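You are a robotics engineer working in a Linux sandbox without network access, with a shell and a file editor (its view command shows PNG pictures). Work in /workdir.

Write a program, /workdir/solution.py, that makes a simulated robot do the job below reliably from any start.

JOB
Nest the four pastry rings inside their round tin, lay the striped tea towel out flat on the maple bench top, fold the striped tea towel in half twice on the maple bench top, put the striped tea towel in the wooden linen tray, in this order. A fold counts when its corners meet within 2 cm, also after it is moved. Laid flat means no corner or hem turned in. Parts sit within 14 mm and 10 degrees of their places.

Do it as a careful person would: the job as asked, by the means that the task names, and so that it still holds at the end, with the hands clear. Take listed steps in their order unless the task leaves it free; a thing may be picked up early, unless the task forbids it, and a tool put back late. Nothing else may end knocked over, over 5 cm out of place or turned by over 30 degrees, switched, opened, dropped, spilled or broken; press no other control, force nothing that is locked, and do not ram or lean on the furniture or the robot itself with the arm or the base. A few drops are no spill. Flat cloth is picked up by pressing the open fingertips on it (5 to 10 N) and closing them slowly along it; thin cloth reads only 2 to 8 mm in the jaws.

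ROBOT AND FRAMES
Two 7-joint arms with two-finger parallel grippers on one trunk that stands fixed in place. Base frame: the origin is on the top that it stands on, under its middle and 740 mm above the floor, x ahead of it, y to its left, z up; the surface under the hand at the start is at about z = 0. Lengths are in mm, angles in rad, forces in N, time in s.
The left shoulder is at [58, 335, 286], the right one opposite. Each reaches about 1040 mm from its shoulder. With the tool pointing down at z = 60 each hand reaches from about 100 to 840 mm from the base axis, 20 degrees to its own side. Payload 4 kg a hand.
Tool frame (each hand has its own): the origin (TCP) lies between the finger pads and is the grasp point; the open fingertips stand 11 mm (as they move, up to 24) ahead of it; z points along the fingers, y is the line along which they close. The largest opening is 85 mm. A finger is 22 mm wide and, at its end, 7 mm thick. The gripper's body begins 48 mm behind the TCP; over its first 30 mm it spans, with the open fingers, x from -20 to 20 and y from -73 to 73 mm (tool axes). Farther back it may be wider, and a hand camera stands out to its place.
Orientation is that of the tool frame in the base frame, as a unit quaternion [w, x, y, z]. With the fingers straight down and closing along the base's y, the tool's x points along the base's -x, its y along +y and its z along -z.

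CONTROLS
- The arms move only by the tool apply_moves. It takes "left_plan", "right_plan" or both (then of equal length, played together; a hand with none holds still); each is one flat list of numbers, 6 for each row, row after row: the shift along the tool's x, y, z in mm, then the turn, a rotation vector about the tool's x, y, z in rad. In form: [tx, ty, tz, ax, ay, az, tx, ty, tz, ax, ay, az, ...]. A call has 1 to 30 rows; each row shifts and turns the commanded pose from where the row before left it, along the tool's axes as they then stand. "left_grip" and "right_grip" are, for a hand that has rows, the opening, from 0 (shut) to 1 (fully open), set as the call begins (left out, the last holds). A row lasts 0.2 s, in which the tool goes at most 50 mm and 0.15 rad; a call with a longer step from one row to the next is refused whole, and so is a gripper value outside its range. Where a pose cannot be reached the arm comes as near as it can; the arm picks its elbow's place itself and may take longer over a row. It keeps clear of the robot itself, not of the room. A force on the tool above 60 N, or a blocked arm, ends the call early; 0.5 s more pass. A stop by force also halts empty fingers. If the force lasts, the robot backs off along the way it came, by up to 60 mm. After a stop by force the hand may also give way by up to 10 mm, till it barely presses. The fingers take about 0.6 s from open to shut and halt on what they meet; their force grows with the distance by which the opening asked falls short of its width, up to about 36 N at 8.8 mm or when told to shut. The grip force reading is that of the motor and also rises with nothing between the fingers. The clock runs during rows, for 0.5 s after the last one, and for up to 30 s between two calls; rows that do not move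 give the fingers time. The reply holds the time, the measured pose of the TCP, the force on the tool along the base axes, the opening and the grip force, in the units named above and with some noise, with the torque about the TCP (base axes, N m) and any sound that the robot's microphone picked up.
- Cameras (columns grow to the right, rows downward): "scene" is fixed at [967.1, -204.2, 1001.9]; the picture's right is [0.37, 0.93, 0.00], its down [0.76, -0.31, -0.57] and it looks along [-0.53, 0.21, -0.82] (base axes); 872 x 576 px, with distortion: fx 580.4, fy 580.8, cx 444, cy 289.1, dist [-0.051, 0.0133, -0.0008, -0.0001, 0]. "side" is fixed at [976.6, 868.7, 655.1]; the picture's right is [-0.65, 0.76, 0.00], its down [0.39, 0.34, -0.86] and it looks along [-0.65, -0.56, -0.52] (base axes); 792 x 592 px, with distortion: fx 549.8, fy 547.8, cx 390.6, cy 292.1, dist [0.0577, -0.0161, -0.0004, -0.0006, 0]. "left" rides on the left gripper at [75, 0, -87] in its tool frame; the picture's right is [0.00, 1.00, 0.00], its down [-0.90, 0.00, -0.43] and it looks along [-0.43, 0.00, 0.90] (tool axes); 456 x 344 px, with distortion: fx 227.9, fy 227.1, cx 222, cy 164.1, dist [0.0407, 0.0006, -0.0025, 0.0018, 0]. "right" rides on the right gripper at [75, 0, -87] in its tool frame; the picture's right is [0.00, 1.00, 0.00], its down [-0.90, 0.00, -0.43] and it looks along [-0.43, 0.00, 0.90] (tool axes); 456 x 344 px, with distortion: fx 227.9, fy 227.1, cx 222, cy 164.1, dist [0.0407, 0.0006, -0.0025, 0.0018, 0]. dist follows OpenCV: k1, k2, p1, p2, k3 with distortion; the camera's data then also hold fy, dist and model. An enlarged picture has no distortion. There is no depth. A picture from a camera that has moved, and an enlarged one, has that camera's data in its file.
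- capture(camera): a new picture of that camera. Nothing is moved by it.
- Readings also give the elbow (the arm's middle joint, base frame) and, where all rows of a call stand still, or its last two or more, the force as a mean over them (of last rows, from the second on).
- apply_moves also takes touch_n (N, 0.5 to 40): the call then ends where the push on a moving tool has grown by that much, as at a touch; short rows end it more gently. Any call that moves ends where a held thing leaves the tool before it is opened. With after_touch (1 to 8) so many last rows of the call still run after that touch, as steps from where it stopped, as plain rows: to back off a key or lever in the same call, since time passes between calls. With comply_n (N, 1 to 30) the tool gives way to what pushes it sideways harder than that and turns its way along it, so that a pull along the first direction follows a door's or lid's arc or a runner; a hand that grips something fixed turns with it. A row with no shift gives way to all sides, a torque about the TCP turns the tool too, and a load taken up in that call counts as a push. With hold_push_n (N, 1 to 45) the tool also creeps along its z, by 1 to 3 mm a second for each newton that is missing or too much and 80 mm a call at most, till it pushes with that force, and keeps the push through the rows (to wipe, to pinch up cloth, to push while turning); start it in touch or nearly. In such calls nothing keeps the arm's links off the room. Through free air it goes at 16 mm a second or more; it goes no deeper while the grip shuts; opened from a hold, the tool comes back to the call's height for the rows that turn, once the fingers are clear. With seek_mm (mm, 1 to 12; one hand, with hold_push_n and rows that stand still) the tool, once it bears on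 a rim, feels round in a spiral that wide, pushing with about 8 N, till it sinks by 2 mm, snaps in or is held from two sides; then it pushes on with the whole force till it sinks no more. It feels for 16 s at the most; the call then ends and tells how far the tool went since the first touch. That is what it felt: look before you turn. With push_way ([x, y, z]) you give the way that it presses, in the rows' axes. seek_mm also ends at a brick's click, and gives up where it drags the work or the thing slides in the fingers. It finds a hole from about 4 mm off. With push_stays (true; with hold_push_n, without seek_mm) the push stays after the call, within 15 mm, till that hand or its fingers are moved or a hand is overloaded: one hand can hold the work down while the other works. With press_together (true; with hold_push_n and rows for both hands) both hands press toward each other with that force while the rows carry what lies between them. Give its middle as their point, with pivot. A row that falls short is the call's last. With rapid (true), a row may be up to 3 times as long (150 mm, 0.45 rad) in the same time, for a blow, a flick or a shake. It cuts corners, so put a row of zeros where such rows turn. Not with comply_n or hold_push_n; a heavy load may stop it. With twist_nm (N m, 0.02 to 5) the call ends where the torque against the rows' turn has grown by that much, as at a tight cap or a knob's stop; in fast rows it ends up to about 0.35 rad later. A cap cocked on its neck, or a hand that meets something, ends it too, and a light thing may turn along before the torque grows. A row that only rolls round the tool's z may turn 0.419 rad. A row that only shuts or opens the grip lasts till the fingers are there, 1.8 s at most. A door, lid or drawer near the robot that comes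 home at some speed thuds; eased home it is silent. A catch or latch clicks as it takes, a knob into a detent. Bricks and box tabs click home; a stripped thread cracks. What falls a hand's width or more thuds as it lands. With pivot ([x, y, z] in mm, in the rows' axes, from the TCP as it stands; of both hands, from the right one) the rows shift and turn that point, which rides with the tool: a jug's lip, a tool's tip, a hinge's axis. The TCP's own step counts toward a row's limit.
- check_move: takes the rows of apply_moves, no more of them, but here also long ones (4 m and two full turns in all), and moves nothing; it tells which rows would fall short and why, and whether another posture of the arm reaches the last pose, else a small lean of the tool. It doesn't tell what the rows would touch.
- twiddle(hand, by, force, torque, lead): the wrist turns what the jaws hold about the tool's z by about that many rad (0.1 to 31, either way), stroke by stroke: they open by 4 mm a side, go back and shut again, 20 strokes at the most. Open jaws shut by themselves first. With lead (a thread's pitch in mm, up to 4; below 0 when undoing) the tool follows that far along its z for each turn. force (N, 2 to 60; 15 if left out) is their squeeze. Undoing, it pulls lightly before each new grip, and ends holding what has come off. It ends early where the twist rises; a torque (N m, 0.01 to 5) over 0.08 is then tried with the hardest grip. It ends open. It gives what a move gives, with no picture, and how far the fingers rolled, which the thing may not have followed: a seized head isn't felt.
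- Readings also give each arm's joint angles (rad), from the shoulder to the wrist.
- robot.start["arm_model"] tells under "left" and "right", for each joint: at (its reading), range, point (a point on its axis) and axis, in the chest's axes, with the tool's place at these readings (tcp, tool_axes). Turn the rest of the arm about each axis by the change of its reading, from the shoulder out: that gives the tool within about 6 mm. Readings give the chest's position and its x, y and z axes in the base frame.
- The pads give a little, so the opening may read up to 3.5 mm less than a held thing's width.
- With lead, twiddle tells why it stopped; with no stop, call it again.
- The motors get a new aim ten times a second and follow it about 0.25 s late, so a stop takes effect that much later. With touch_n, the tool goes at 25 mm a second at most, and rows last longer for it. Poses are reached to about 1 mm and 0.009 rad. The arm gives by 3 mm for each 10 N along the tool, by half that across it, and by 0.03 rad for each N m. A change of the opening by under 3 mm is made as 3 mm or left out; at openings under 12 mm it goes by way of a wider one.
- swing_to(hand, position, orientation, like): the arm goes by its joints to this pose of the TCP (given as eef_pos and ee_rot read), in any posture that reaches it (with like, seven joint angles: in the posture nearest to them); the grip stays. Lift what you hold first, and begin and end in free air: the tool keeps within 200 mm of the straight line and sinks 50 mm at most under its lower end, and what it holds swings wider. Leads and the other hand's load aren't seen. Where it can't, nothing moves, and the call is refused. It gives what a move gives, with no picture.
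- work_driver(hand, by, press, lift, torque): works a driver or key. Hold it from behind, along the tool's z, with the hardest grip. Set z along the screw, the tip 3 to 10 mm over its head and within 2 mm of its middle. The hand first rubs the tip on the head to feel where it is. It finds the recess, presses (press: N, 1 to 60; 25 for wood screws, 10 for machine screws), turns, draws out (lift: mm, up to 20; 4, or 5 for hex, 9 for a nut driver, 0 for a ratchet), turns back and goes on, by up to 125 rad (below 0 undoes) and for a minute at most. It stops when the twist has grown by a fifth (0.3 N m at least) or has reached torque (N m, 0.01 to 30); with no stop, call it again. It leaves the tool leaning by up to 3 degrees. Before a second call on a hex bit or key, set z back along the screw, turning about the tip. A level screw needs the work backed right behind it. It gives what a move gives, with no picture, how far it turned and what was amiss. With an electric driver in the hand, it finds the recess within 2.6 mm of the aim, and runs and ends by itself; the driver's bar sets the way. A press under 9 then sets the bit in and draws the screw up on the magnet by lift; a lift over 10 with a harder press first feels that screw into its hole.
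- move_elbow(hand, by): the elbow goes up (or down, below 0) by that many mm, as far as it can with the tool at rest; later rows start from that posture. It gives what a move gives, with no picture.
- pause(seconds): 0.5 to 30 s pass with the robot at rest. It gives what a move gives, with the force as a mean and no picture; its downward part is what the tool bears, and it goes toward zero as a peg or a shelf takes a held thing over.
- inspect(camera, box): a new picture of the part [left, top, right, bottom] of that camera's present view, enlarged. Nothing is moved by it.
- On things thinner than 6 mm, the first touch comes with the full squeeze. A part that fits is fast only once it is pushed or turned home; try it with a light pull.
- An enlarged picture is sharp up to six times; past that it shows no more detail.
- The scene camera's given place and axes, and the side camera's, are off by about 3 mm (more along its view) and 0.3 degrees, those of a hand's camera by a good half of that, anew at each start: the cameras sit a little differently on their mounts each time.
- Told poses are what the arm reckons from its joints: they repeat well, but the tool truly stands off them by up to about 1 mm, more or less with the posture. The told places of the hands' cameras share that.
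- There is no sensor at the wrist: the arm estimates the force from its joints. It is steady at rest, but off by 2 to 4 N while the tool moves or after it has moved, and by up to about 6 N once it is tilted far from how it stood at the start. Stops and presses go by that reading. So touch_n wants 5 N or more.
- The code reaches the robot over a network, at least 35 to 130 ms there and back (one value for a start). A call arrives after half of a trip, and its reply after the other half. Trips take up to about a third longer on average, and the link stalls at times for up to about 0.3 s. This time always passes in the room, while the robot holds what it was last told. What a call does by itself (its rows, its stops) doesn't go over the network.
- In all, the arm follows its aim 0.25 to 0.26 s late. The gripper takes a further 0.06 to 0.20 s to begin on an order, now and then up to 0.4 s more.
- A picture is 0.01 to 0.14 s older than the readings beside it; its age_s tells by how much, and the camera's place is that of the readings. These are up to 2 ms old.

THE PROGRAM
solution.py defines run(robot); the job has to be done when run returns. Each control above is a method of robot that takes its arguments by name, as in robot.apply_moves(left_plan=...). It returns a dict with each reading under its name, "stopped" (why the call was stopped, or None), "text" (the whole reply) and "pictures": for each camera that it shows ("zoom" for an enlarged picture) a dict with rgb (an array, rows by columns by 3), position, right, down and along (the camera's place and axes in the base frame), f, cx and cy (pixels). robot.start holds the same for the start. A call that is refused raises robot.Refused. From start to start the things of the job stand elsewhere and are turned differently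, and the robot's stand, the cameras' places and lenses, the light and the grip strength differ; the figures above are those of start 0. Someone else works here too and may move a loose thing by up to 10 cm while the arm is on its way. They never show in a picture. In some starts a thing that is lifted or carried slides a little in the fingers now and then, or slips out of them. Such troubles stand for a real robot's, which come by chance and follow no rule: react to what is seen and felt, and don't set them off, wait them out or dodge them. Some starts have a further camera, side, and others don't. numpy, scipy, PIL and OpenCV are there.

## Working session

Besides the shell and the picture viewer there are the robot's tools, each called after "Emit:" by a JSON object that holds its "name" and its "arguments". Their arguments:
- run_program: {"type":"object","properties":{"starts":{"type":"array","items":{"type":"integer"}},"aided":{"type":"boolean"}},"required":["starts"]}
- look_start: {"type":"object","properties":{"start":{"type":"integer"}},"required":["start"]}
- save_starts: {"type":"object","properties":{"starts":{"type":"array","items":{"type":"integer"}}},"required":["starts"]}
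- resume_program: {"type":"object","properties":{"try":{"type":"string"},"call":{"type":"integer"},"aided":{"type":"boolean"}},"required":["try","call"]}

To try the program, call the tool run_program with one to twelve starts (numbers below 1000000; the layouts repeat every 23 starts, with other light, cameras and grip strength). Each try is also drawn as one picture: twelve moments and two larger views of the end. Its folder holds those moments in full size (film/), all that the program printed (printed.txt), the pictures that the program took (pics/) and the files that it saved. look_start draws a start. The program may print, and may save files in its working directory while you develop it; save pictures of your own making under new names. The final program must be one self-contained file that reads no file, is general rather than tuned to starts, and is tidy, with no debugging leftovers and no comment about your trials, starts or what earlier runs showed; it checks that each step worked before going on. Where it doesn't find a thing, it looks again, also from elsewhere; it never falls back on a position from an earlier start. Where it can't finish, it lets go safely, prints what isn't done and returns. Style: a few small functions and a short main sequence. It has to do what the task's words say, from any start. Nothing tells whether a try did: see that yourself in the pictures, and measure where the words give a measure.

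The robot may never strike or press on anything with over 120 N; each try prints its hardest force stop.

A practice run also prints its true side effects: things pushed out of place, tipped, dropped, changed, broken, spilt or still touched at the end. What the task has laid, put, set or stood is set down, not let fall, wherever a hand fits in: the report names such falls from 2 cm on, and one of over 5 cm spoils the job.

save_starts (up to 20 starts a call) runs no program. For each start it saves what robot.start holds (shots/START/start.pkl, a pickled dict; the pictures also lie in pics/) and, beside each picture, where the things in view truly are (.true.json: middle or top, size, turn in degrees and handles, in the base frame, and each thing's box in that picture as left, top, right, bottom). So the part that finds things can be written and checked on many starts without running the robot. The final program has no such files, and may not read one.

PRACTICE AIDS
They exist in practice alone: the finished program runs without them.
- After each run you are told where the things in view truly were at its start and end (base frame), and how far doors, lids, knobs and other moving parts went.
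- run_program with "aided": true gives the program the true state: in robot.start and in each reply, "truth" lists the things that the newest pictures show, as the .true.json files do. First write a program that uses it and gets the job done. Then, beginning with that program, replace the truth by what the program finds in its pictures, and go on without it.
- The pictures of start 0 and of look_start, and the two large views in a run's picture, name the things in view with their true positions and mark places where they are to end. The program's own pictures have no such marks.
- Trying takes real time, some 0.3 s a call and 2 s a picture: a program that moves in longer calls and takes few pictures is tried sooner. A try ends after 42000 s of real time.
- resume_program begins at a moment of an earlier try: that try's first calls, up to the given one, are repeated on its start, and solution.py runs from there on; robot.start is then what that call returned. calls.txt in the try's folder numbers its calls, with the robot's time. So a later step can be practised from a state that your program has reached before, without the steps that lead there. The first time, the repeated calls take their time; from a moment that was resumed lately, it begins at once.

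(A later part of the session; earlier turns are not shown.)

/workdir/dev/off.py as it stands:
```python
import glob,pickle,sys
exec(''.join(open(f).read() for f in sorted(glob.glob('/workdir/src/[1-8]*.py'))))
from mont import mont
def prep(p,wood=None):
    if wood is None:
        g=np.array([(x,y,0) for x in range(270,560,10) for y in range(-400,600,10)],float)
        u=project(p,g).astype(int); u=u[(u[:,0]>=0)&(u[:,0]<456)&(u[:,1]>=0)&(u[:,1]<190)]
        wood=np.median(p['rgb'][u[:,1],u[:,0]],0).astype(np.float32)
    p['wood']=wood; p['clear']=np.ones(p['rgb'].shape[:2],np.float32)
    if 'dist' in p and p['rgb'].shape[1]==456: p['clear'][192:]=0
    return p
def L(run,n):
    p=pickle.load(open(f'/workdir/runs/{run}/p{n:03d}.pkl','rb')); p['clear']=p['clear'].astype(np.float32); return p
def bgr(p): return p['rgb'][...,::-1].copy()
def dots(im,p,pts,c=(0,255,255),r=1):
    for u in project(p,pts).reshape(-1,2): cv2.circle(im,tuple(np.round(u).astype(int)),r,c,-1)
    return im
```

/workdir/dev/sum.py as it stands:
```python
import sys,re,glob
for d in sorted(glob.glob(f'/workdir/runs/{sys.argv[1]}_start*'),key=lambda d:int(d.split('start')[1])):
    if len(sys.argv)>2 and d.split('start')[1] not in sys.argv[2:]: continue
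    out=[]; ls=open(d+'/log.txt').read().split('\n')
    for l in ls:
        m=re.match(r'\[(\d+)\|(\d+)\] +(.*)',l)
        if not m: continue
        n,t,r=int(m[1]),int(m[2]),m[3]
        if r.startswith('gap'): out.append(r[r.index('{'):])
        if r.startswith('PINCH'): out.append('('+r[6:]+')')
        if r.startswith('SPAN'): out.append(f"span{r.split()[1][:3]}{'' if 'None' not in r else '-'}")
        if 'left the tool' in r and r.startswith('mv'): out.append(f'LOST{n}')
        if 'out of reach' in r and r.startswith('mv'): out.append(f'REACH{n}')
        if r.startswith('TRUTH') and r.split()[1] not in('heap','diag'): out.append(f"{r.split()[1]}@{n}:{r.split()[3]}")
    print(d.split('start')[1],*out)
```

Emit:
{"name": "resume_program", "arguments": {"try": "017_start5", "call": 57, "aided": true}}

```text
start 5: the program ran to its end; ended at 258 s after 129 calls; force stops 0; side effects: none; picture: runs/018_start5/film.png
truly, at the start (base frame, mm): shallow round tin middle [483.0, 432.0, 17.0], turned -108.0 degrees; red pastry ring middle [486.0, 353.0, 24.0], turned 164.0 degrees; yellow pastry ring middle [341.0, 401.0, 24.0], turned 30.0 degrees; green pastry ring middle [360.0, 476.0, 24.0], turned 65.0 degrees; blue pastry ring middle [407.0, 302.0, 20.0], turned 65.0 degrees; striped tea towel middle [395.0, 109.0, 22.0], its own corners [[381.0, 131.0, 1.0], [287.0, 35.0, 1.0], [411.0, 46.0, 33.0], [539.0, 222.0, 2.0]], 22% lying open; maple bench top top [182.0, 80.0, 0.0], turned 90.0 degrees; wooden linen tray top [371.0, -344.0, 6.0], turned 90.0 degrees; long drying board middle [418.0, 418.0, 5.0], turned 91.0 degrees; wooden linen tray middle [371.0, -344.0, 15.0], turned 90.0 degrees
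truly, at the end (base frame, mm): shallow round tin middle [483.0, 432.0, 17.0], turned -108.0 degrees; red pastry ring middle [486.0, 353.0, 24.0], turned 164.0 degrees; yellow pastry ring middle [341.0, 401.0, 24.0], turned 30.0 degrees; green pastry ring middle [360.0, 476.0, 24.0], turned 65.0 degrees; blue pastry ring middle [391.0, 309.0, 21.0], turned 45.0 degrees; striped tea towel middle [426.0, 127.0, 10.0], its own corners [[525.0, 233.0, 4.0], [465.0, 186.0, 1.0], [305.0, 245.0, 4.0], [347.0, 245.0, 13.0]], 38% lying open; maple bench top top [182.0, 80.0, 0.0], turned 90.0 degrees; wooden linen tray top [371.0, -344.0, 6.0], turned 90.0 degrees; long drying board middle [418.0, 418.0, 5.0], turned 91.0 degrees; wooden linen tray middle [371.0, -344.0, 15.0], turned 90.0 degrees
```

```bash
cd /workdir; python3 dev/sum.py 018; grep TRUTH runs/018*/log.txt; tail -3 runs/018*/log.txt | cut -c1-200
```

```text
5 begin@2:0.95 {k:0} wiped@10:0.96 (56 7 steps 9.20 7.30 > 2.8/12 3.1/23) hang1@23:0.07 fold1@28:0.50 (56 7 slow 11.50 > 12.0/26) lifted@41:0.46 (z [38.0, 8.0]) back@46:0.47 (56 10 steps 12.00 > 3.6/30) lifted@59:0.42 (z [1.0, 34.0]) back@64:0.43 (70 7 steps 5.90 > 3.6/30) lifted@78:0.40 (z [39.0, 11.0]) back@83:0.42 (56 5 fast 9.50 > 3.6/30) lifted@91:0.39 (z [1.0, 32.0]) back@96:0.41 (70 10 slow 3.90 > 3.9/29) lifted@105:0.36 (z [3.0, 1.0]) back@110:0.39 (44 14 steps 5.90 > 2.5/30) lifted@121:0.37 (z [3.0, 16.0]) back@126:0.38
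[2|0] TRUTH begin [[598,288,7],[591,-177,0],[278,-174,3],[294,263,2]] 0.95 23.00
[10|106] TRUTH wiped [[573,288,9],[571,-174,1],[247,-174,3],[271,274,2]] 0.96 22.00
[23|134] TRUTH hang1 [[574,225,68],[565,219,62],[240,204,70],[256,211,74]] 0.07 293.00
[28|145] TRUTH fold1 [[579,163,14],[568,170,6],[238,159,1],[253,163,3]] 0.50 25.00
[41|167] TRUTH lifted [[521,174,38],[554,174,8],[257,173,1],[282,180,1]] 0.46 77.00
[46|170] TRUTH back [[553,175,14],[560,172,7],[258,174,1],[291,186,1]] 0.47 27.00
[59|186] TRUTH lifted [[553,190,10],[559,189,7],[345,186,1],[319,184,34]] 0.42 83.00
[64|191] TRUTH back [[553,192,10],[558,191,7],[308,197,1],[292,182,1]] 0.43 40.00
[78|206] TRUTH lifted [[520,184,39],[504,186,11],[294,209,1],[311,224,11]] 0.40 96.00
[83|211] TRUTH back [[529,198,5],[512,163,1],[294,209,1],[311,224,12]] 0.42 47.00
[91|220] TRUTH lifted [[554,203,7],[516,179,1],[352,223,1],[340,216,32]] 0.39 80.00
[96|225] TRUTH back [[555,203,7],[517,180,1],[333,227,2],[315,220,5]] 0.41 39.00
[105|237] TRUTH lifted [[476,218,3],[460,187,1],[303,241,6],[354,260,1]] 0.36 97.00
[110|242] TRUTH back [[521,231,4],[464,185,1],[303,241,5],[355,258,1]] 0.39 49.00
[121|254] TRUTH lifted [[524,233,4],[464,186,1],[309,246,3],[396,248,16]] 0.37 76.00
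[126|257] TRUTH back [[525,233,4],[465,186,1],[305,245,4],[347,245,13]] 0.38 44.00
[125|257]    mv l[409, 226, 90] F[0, 1, 0] w44.5/0.1 2
[126|257] TRUTH back [[525,233,4],[465,186,1],[305,245,4],[347,245,13]] 0.38 44.00
[126|257] real 1430.64
```

```bash
cd /workdir; python3 dev/tm.py a 4 400 018_start5:10,23,28,30,42,60,79,92,106,122,46,64
```

```text
Traceback (most recent call last):
  File "/workdir/dev/tm.py", line 23, in <module>
    ims+=[show(run,n,w) for n in ns]
          ~~~~^^^^^^^^^
  File "/workdir/dev/tm.py", line 8, in show
    p=L(run,n); im=bgr(p); s=w/im.shape[1]
  File "/workdir/dev/off.py", line 13, in L
    p=pickle.load(open(f'/workdir/runs/{run}/p{n:03d}.pkl','rb')); p['clear']=p['clear'].astype(np.float32); return p
                  ~~~~^^^^^^^^^^^^^^^^^^^^^^^^^^^^^^^^^^^^^^^^^^
FileNotFoundError: [Errno 2] No such file or directory: '/workdir/runs/018_start5/p030.pkl'
```

View /workdir/v/a.png

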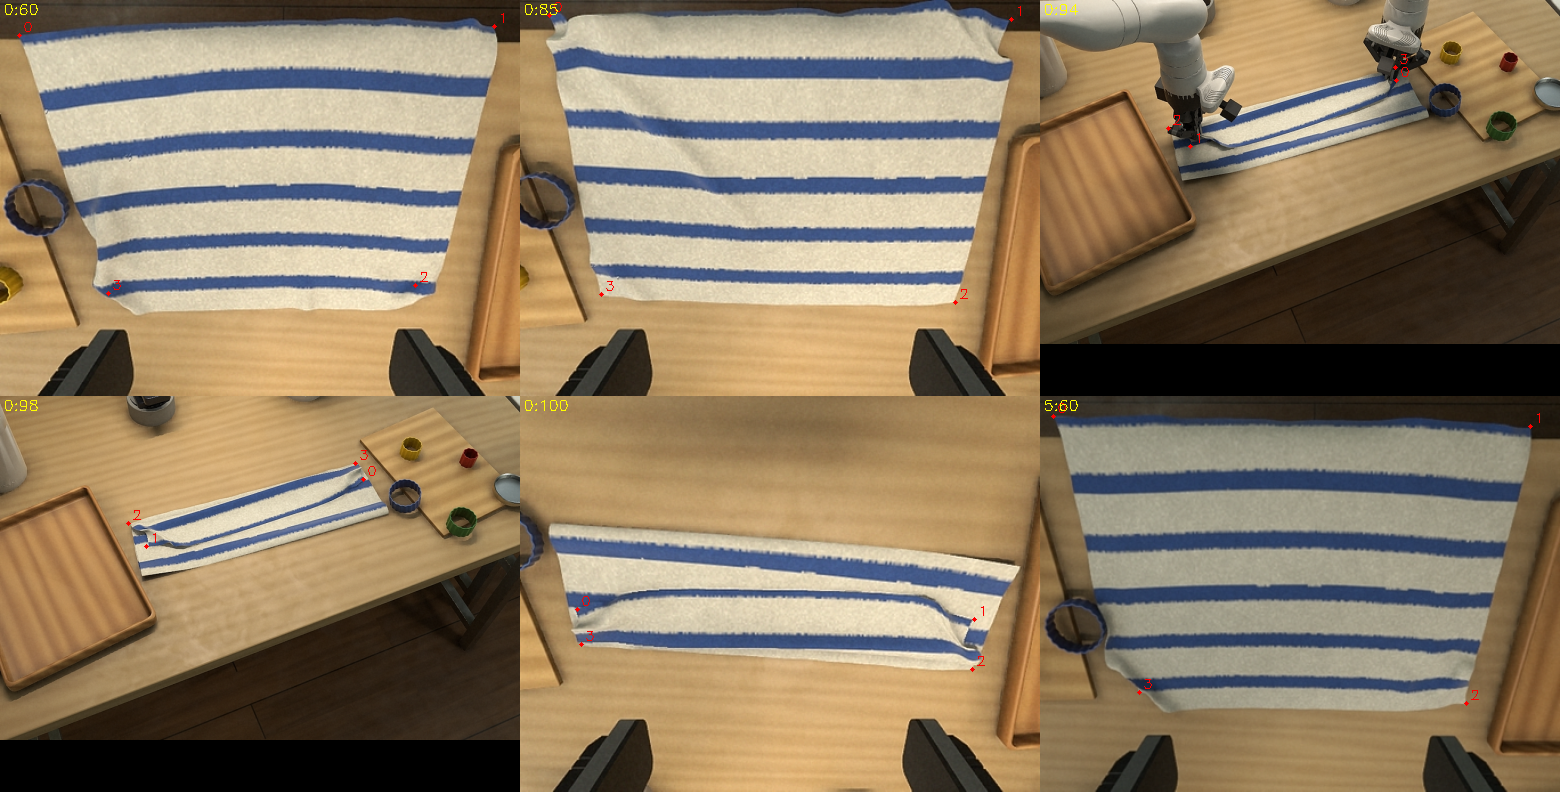

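```bash
cd /workdir && ls && ls src dev v runs | head -150 && wc -l src/* dev/*.py && cat mk.sh
```

```text
__pycache__
dev
mk.sh
pics
runs
shots
solution.py
src
start0
v
dev:
cam.py
e1.py
e2.py
e3.py
e4.py
lay.py
lib.py
mont.py
off.py
p1.py
p2.py
p3.py
p4.py
p5.py
ph.py
s1.py
s2.py
s3.py
s4.py
s5.py
s6.py
s7.py
s8.py
s9.py
sum.py
t1.py
tm.py
x_collect.py

runs:
003_start0
004_start8
005_start8
006_start11
006_start15
006_start21
006_start3
006_start7
006_start9
007_start0
007_start1
007_start11
007_start14
007_start15
007_start16
007_start18
007_start2
007_start22
007_start3
007_start5
007_start7
008_start0
008_start14
008_start15
008_start7
009_start0
009_start14
009_start15
009_start7
010_start0
010_start11
010_start13
010_start14
010_start16
010_start17
010_start18
010_start2
010_start22
010_start5
010_start6
010_start7
011_start14
011_start15
011_start16
011_start5
011_start6
011_start7
012_start14
012_start15
012_start2
012_start5
012_start6
012_start7
013_start0
013_start12
013_start16
013_start3
013_start5
014_start0
014_start12
014_start13
014_start16
014_start19
014_start21
014_start3
014_start5
014_start8
014_start9
015_start0
016_start0
017_start0
017_start10
017_start12
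017_start13
017_start16
017_start17
017_start20
017_start3
017_start5
018_start5

src:
10_head.py
20_vision.py
25_finders.py
30_robot.py
40_rings.py
80_main.py
90_debug.py

v:
a.jpg
a.png
b.jpg
b.png
m0.jpg
m1.jpg
mounts.pkl
rings_ok.py
   109 src/10_head.py
   100 src/20_vision.py
   208 src/25_finders.py
   218 src/30_robot.py
   277 src/40_rings.py
    14 src/80_main.py
    63 src/90_debug.py
    12 dev/cam.py
    10 dev/e1.py
    17 dev/e2.py
    19 dev/e3.py
    21 dev/e4.py
    39 dev/lay.py
    55 dev/lib.py
    13 dev/mont.py
    17 dev/off.py
    72 dev/p1.py
    81 dev/p2.py
    70 dev/p3.py
   116 dev/p4.py
   146 dev/p5.py
   104 dev/ph.py
     9 dev/s1.py
    15 dev/s2.py
    14 dev/s3.py
    21 dev/s4.py
    19 dev/s5.py
    36 dev/s6.py
    12 dev/s7.py
    30 dev/s8.py
    36 dev/s9.py
    15 dev/sum.py
    15 dev/t1.py
    24 dev/tm.py
    13 dev/x_collect.py
  2040 total
#!/bin/bash
cd /workdir; if [ "$1" = final ]; then cat src/[1-8]*.py > solution.py; else cat src/[1-9]*.py $1 > solution.py; fi; python3 -m py_compile solution.py; date
```

```bash
cd /workdir && cat src/10_head.py src/20_vision.py src/25_finders.py
```

```text
"""Nest four pastry rings in their tin, then spread a tea towel, fold it twice and lay it in the tray.

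Lengths are in mm and angles in rad, in the robot's base frame.
"""
from collections import namedtuple
from contextlib import suppress
from itertools import product, takewhile

import cv2
import numpy as np
from scipy import ndimage
from scipy.optimize import least_squares, minimize
from scipy.spatial.transform import Rotation

RINGS = {"red": 30, "yellow": 40, "green": 50, "blue": 60}  # diameters, in the order of nesting
RING_HEIGHT = 28
RIM_INSET = 1.6  # from a ring's outside to the middle of its fluted edge
TIN_DIAMETER, TIN_HEIGHT, TIN_FLOOR = 72, 14, 2.5
BOARD_SIZE, BOARD_HEIGHT = (270, 190), 10
TRAY_SIZE, TRAY_HEIGHT, TRAY_FLOOR = (320, 260), 30, 6
TOWEL_LONG, TOWEL_SHORT = 450, 300
BENCH_FRONT = 577
HANDS = ("left", "right")
UP = np.array([0.0, 0.0, 1.0])

Pose = namedtuple("Pose", "at axes")
Round = namedtuple("Round", "at axis")  # a ring's middle, or the middle of the tin's rim
Rect = namedtuple("Rect", "at angle size")  # size[0] lies along the angle


class Trouble(Exception):
    """A step did not go as it should."""


# ---------------------------------------------------------------- geometry

def norm(v):
    return np.linalg.norm(v, axis=-1)


def unit(v):
    return np.asarray(v, float) / max(norm(v), 1e-9)


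def heading(angle):
    return np.array([np.cos(angle), np.sin(angle)])


def bearing(v):
    return np.arctan2(v[1], v[0])


def across(v):
    return np.array([-v[1], v[0]])


def at_height(xy, z):
    xy = np.asarray(xy, float)[..., :2]
    return np.concatenate([xy, np.full(xy.shape[:-1] + (1,), float(z))], -1)


def turned(vector):
    return Rotation.from_rotvec(vector).as_matrix()


def turn_onto(a, b):
    """The smallest rotation that takes direction a to direction b."""
    normal = np.cross(a, b)
    return turned(unit(normal) * np.arctan2(norm(normal), a @ b))


def tilt(axis):
    return np.arccos(min(abs(axis[2]), 1.0))


def downward(yaw=0.0, pitch=0.0):
    """Tool axes with the fingers down; at yaw 0 they close along y, with the camera toward the robot."""
    return turned(UP * yaw) @ np.diag([-1.0, 1.0, -1.0]) @ turned([0, pitch, 0])


def circle(centre, axis, radius, count=60):
    angles = np.arange(count) * 2 * np.pi / count
    return centre + radius * at_height(heading(angles).T, 0) @ turn_onto(UP, axis).T


def ball(centre, radius):
    return np.concatenate([circle(centre, axis, radius, 16) for axis in np.eye(3)])


def rect_axes(rect):
    return np.array([heading(rect.angle), across(heading(rect.angle))])


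def rect_corners(rect):
    signs = np.array([[1, 1], [-1, 1], [-1, -1], [1, -1]])
    return rect.at + (signs * rect.size / 2) @ rect_axes(rect)


def rect_outline(rect, count=30):
    corners = rect_corners(rect)
    return np.linspace(corners, np.roll(corners, -1, 0), count, endpoint=False).reshape(-1, 2)


def outside_by(rect, points):
    """How far points lie outside a rectangle; below 0 inside it."""
    beyond = np.abs((np.asarray(points)[..., :2] - rect.at) @ rect_axes(rect).T) - np.array(rect.size) / 2
    return norm(np.maximum(beyond, 0)) + np.minimum(beyond.max(-1), 0)


# ---------------------------------------------------------------- pictures

def project(picture, points):
    rays = np.asarray(points, float) - picture["position"]
    depth = np.maximum(rays @ picture["along"], 1.0)
    x, y = rays @ picture["right"] / depth, rays @ picture["down"] / depth
    if "dist" in picture:
        k1, k2, p1, p2, k3 = picture["dist"]
        r = np.minimum(x * x + y * y, 2.0)
        gain = 1 + r * (k1 + r * (k2 + r * k3))
        x, y = x * gain + 2 * p1 * x * y + p2 * (r + 2 * x * x), y * gain + p1 * (r + 2 * y * y) + 2 * p2 * x * y
    return np.stack([picture["cx"] + picture["f"] * x, picture["cy"] + picture.get("fy", picture["f"]) * y], -1)


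def sample(image, pixels, beyond=0.0):
    return ndimage.map_coordinates(image.astype(np.float32, copy=False), [pixels[..., 1], pixels[..., 0]],
                                   output=float, order=1, cval=beyond)


def disc(radius):
    size = 2 * int(round(radius)) + 1
    return cv2.getStructuringElement(cv2.MORPH_ELLIPSE, (size, size))


def morph(mask, operation, radius):
    return cv2.morphologyEx(mask.astype(np.uint8), operation, disc(radius)) > 0


def largest(mask):
    labels, count = ndimage.label(mask)
    return labels == 1 + np.argmax(np.bincount(labels.ravel())[1:]) if count else mask


def edge_distance(mask):
    """Signed distance in pixels from a mask's edge; below 0 inside it."""
    out, inside = (cv2.distanceTransform(m.astype(np.uint8), cv2.DIST_L2, 5) for m in (~mask, mask))
    return np.where(mask, 0.5 - inside, out - 0.5).clip(-1e3, 1e3)


def tints(rgb, wood):
    """Brightness, red against green and green against blue, as logarithms relative to the bench's wood."""
    logs = np.log(cv2.GaussianBlur(rgb.astype(np.float32), (0, 0), 0.8) / wood + 0.04)
    return logs.mean(-1), logs[..., 0] - logs[..., 1], logs[..., 1] - logs[..., 2]


def colours(rgb, wood):
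    _, red, yellow = tints(rgb, wood)
    masks = {"red": red > 0.35,
             "yellow": (yellow > 0.45) & (np.abs(red) < 0.25),
             "green": (red < -0.22) & (yellow > -0.06),
             "blue": yellow < -0.5}
    painted = np.any(list(masks.values()), 0)
    masks["grey"] = (red + yellow < -0.28) & ~painted
    masks["thing"] = masks["grey"] | painted
    return masks


class Plan:
    """What pictures show of a level plane, seen from straight above: rows run along x, columns along y."""

    def __init__(self, pictures, low, high, z=0.0, step=2.0):
        self.low, self.step = np.array(low, float), step
        self.points = np.stack(np.meshgrid(*(np.arange(a, b, step) for a, b in zip(low, high)), indexing="ij"), -1)
        self.rgb = np.ones(self.points.shape[:2] + (3,), np.float32)
        self.seen = np.zeros(self.points.shape[:2], bool)
        for picture in pictures:
            pixels = project(picture, at_height(self.points, z)).astype(np.float32)
            fresh = (sample(picture["clear"], pixels) > 0.99) & ~self.seen
            rgb = cv2.remap(picture["rgb"], pixels, None, cv2.INTER_LINEAR) / picture["wood"]
            self.rgb[fresh] = rgb[fresh]
            self.seen |= fresh
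        self.masks = colours(self.rgb, 1.0)

    def read(self, image, points, beyond=0.0):
        return sample(image, (np.asarray(points)[..., :2] - self.low)[..., ::-1] / self.step, beyond)

    def peak(self, score):
        return self.points[np.unravel_index(np.argmax(score), score.shape)]

    def morph(self, mask, operation, radius):
        return morph(mask, operation, radius / self.step)


def fit_rect(plan, feature, size, near, far):
    """The rectangle along whose outline the feature falls most from `near` inside to `far` outside."""
    def bands(at, angle):
        return [rect_outline(Rect(at, angle, np.add(size, 2 * grow)), 80) for grow in (-near, far)]

    reach = int(norm(size) / 2 / plan.step) + 10
    found = []
    for angle in np.radians(np.arange(-90, 90, 2)):
        kernel = np.zeros((2 * reach + 1,) * 2, np.float32)
        for band, sign in zip(bands(np.zeros(2), angle), (1, -1)):
            np.add.at(kernel, tuple(np.round(band / plan.step + reach).astype(int).T), sign / len(band))
        score = cv2.filter2D(feature, -1, kernel, borderType=cv2.BORDER_CONSTANT)
        found.append((score.max(), angle, plan.peak(score)))
    score, angle, at = max(found, key=lambda f: f[0])
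    return Rect(at, angle, size), score


def find_wooden(plan, tint, size, contrast):
    """A wooden rectangle on the bench, told from it by a tint that is higher by about `contrast`."""
    wood = plan.seen & ~plan.morph(plan.masks["thing"], cv2.MORPH_DILATE, 4) & (plan.points[..., 0] < BENCH_FRONT)
    feature = np.where(wood, np.clip(tint / contrast, -0.5, 1.5) - 0.5, 0).astype(np.float32)
    rect, score = fit_rect(plan, feature, size, 4, 5)
    return rect if score > 0.3 else None


def find_board(pictures):
    plan = Plan(pictures, (120, 100), (620, 800), BOARD_HEIGHT)
    _, red, yellow = tints(plan.rgb, 1.0)
    return find_wooden(plan, red + yellow, BOARD_SIZE, 0.12)


def find_tray(pictures):
    plan = Plan(pictures, (40, -620), (620, 160), TRAY_HEIGHT)
    return find_wooden(plan, tints(plan.rgb, 1.0)[1], TRAY_SIZE, 0.1)


def find_tin(plan):
    """The middle of the one round patch of the tin's size that has grey in it and wood around it."""
    def share(mask, inner, outer):
        span = np.arange(-outer, outer + 1, plan.step)
        radius = np.hypot(*np.meshgrid(span, span))
        kernel = ((radius >= inner) & (radius <= outer)).astype(np.float32)
        return cv2.filter2D(mask.astype(np.float32), -1, kernel / kernel.sum(), borderType=cv2.BORDER_CONSTANT)

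    thing, grey = plan.masks["thing"], plan.masks["grey"]
    score = (share(thing, 0, 34) + np.minimum(share(grey, 0, 36), 0.2) - share(grey, 42, 50)
             - 0.3 * share(thing, 38, 46))
    return plan.peak(score) if score.max() > 0.75 else None


def towel_mask(plan, tin=None):
    """The largest patch of white and blue on the bench."""
    cloth = (plan.masks["grey"] | plan.masks["blue"]) & plan.seen
    if tin is not None:
        cloth &= norm(plan.points - tin[:2]) > TIN_DIAMETER / 2 + 10
    labels, count = ndimage.label(plan.morph(cloth, cv2.MORPH_OPEN, 4))
    if not count:
        return np.zeros_like(cloth)
    blue, white = (ndimage.sum(plan.masks[c], labels, range(1, count + 1)) for c in ("blue", "grey"))
    body = labels == 1 + np.argmax(np.minimum(3 * blue, white))
    return ndimage.binary_fill_holes(cloth & plan.morph(body, cv2.MORPH_DILATE, 6))


def find_ring(plan, colour, towel):
    """The rough middle of a ring; the towel's stripes don't count as the blue one."""
    mask = plan.masks[colour] & plan.seen & (plan.points[..., 0] < BENCH_FRONT + 20)
    if colour == "blue":
        white = plan.morph(plan.masks["grey"] & towel, cv2.MORPH_OPEN, 4)
        mask &= ~plan.morph(white, cv2.MORPH_DILATE, 14)
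    radius = RINGS[colour] / 2
    amount = cv2.filter2D(mask.astype(np.float32), -1, disc((radius + 8) / plan.step).astype(np.float32))
    if amount.max() * plan.step ** 2 < 5 * radius:
        return None
    near = plan.points[mask & (norm(plan.points - plan.peak(amount)) < radius + 14)]
    return np.array(cv2.minEnclosingCircle(near.astype(np.float32))[0])


def hull_mask(shape, pixels):
    mask = np.zeros(shape, np.uint8)
    if len(pixels) > 2:
        cv2.fillConvexPoly(mask, cv2.convexHull(np.round(np.clip(pixels, -3e3, 3e3) * 16).astype(np.int32)), 1, shift=4)
    return mask > 0


def ring_outline(picture, ring, diameter):
    """The points of a ring that bound its silhouette in a picture."""
    camera = picture["position"]
    axis = ring.axis if ring.axis @ (camera - ring.at) > 0 else -ring.axis
    ends = [ring.at + side * axis * RING_HEIGHT / 2 for side in (1, -1)]
    near, far = (circle(end, axis, diameter / 2 - 0.3) for end in ends)
    facing = np.sum((near - ends[0]) * (camera - near), -1) > 0
    sides = [np.linspace(near[i], far[i], 8) for i in np.flatnonzero(facing != np.roll(facing, 1))]
    return np.concatenate([near[~facing], far[facing]] + sides)


def tin_outline(picture, tin, diameter):
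    return circle(tin.at, tin.axis, diameter / 2 - 1.0, 90)


def outline_field(picture, mask, outline, margin):
    """The outline's points that are in view, and each pixel's distance in mm from the edge of the mask near them."""
    scale = norm(outline.mean(0) - picture["position"]) / picture["f"]
    near = edge_distance(hull_mask(mask.shape, project(picture, outline))) * scale < margin
    body = hull_mask(mask.shape, np.argwhere(morph(mask & near, cv2.MORPH_OPEN, 1))[:, ::-1])
    return picture, outline[sample(picture["clear"], project(picture, outline)) > 0.99], edge_distance(body) * scale


def fit_round(views, found, outline_of, diameter):
    """Shift and lean a round thing until its outline lies on those of the masks; also gives the share that does."""
    for margin, softness in ((16, 5.0), (10, 2.0), (4, 0.7), (3, 0.7)):
        start, sides = found, turn_onto(UP, found.axis)[:, :2] / 20
        fields = [outline_field(picture, mask, outline_of(picture, start, diameter), margin) for picture, mask in views]

        def misses(change):
            turn = turned(sides @ change[3:])
            gaps = [sample(field, project(picture, start.at + change[:3] + (points - start.at) @ turn.T), 20.0)
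                    for picture, points, field in fields]
            return np.concatenate(gaps + [change * softness * [0.05, 0.05, 0.1, 0.1, 0.1]])

        fit = least_squares(misses, np.zeros(5), loss="cauchy", f_scale=softness, max_nfev=20)
        found = Round(start.at + fit.x[:3], turned(sides @ fit.x[3:]) @ start.axis)
    agreement = np.sum(np.exp(-fit.fun[:-5] ** 2 / 2)) / max(len(fit.fun) - 5, 25)
    return Round(found.at, found.axis if found.axis[2] >= 0 else -found.axis), agreement


def ring_view(picture, colour, at):
    """A picture with the towel counted as hiding things, and the mask of a ring near this place."""
    masks, light = colours(picture["rgb"], picture["wood"]), tints(picture["rgb"], picture["wood"])[0]
    millimetre = picture["f"] / norm(at - picture["position"])
    white = morph(masks["grey"] & (light > -0.45), cv2.MORPH_OPEN, 3 * millimetre)
    towel = morph(morph(white, cv2.MORPH_CLOSE, 14 * millimetre), cv2.MORPH_DILATE, 3 * millimetre)
    mask = masks[colour] | (masks["grey"] & (light < -0.6) & (colour == "blue"))
    return dict(picture, clear=picture["clear"] * ~towel), mask & ~towel


def ring_top(ring):
    return ring.at + ring.axis * RING_HEIGHT / 2


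def rim_shine(picture, mask, at):
    """For each pixel, how much it stands out as a thin bright line within a ring's mask, from 0 to 1."""
    millimetre = picture["f"] / norm(at - picture["position"])
    light = tints(picture["rgb"], picture["wood"])[0]
    light = np.where(mask, light, -4).astype(np.float32)
    ridge = cv2.morphologyEx(light, cv2.MORPH_TOPHAT, disc(1.5 * millimetre))
    return picture, cv2.GaussianBlur(ridge.clip(0, 0.4) / 0.4, (0, 0), 0.9 * millimetre)


def shine_on(shines, points):
    return np.concatenate([sample(shine, project(picture, points)) for picture, shine in shines], -1)


def fit_rim(views, ring, diameter):
    """Shift and lean a standing ring until its top edge lies on the bright line in the pictures."""
    shines, sides = [rim_shine(*view, ring.at) for view in views], turn_onto(UP, ring.axis)[:, :2] / 20

    def changed(change):
        axis = turned(sides @ change[3:]) @ ring.axis
        return Round(ring_top(ring) + change[:3] - axis * RING_HEIGHT / 2, axis)

    def dullness(change):
        trial = changed(change)
        return -np.sqrt(shine_on(shines, circle(ring_top(trial), trial.axis, diameter / 2 - RIM_INSET, 90)) + 0.1).mean()

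    return changed(minimize(dullness, np.zeros(5), method="Powell", options={"xtol": 0.01, "ftol": 1e-5}).x)


def fit_ring(pictures, colour, guesses):
    views = [ring_view(picture, colour, guesses[0].at) for picture in pictures]
    fits = [fit_round(views, guess, ring_outline, RINGS[colour]) for guess in guesses]
    ring, agreement = max(fits, key=lambda fit: fit[1])
    if agreement < 0.6:
        return None
    return fit_rim(views, ring, RINGS[colour]) if tilt(ring.axis) < 0.8 else ring


def ring_in_tin(pictures, tin, colour):
    """A ring as it stands upright on the tin's floor, if it does."""
    top = tin.at + (TIN_FLOOR - TIN_HEIGHT + RING_HEIGHT) * UP
    shines = [rim_shine(picture, colours(picture["rgb"], picture["wood"])[colour], top) for picture in pictures]
    span = np.arange(-1, 1.01, 0.025) * (TIN_DIAMETER - RINGS[colour]) / 2
    tops = top + at_height(np.array(list(product(span, span))), 0)
    shine = shine_on(shines, tops[:, None] + circle(0 * UP, UP, RINGS[colour] / 2 - RIM_INSET))
    best = np.argmax(np.sqrt(shine + 0.1).mean(-1))
    return Round(tops[best] - RING_HEIGHT / 2 * UP, UP) if np.mean(shine[best] > 0.12) > 0.8 else None


def slid_down(picture, colour, ring):
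    """How far a held ring hangs below where it should be, by the near edge of its lower end."""
    foot, radius = ring.at - ring.axis * RING_HEIGHT / 2, RINGS[colour] / 2 - 0.9
    edge = circle(foot, ring.axis, radius)
    edge = edge[(edge - foot) @ unit(at_height(picture["position"] - foot, 0)) > 0.7 * radius]
    field, drops = edge_distance(colours(picture["rgb"], picture["wood"])[colour]), np.arange(-3, 14, 0.5)
    misses = np.abs(np.median(sample(field, project(picture, edge - drops[:, None, None] * UP), 99), -1))
    return drops[np.argmin(misses)] if misses.min() < 2 else 0.0


def fit_tin(pictures, guess):
    """The empty tin, level or not."""
    views = [(picture, colours(picture["rgb"], picture["wood"])["thing"]) for picture in pictures]
    tin, agreement = fit_round(views, guess, tin_outline, TIN_DIAMETER)
    return tin if agreement > 0.6 else None


def fit_level_tin(picture, near):
    """A level tin by the step in colour at its outer edge, which shows also where it mirrors the rings."""
    layers = tints(picture["rgb"], picture["wood"])
    for reach in (12, 1.5):
        span = np.linspace(-reach, reach, 25)
        middles = near + at_height(np.array(list(product(span, span))), 0)
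        inside, outside = (project(picture, middles[:, None] + circle(0 * UP, UP, TIN_DIAMETER / 2 + grow))
                           for grow in (-1.7, 0.3))
        step = sum(np.abs(sample(layer, inside) - sample(layer, outside)) for layer in layers)
        wood = np.abs(sample(layers[1], outside)) + np.abs(sample(layers[2], outside)) < 0.3
        score = (np.minimum(step, 0.4) / 0.4 * wood).mean(-1)
        near = middles[np.argmax(score)]
    return Round(near, UP) if score.max() > 0.5 else None


def ring_guesses(xy):
    """A ring standing or lying at about this place."""
    axes = [UP] + [at_height(heading(a), 0) for a in np.arange(4) * np.pi / 4]
    return [Round(at_height(xy, 20), axis) for axis in axes]
```

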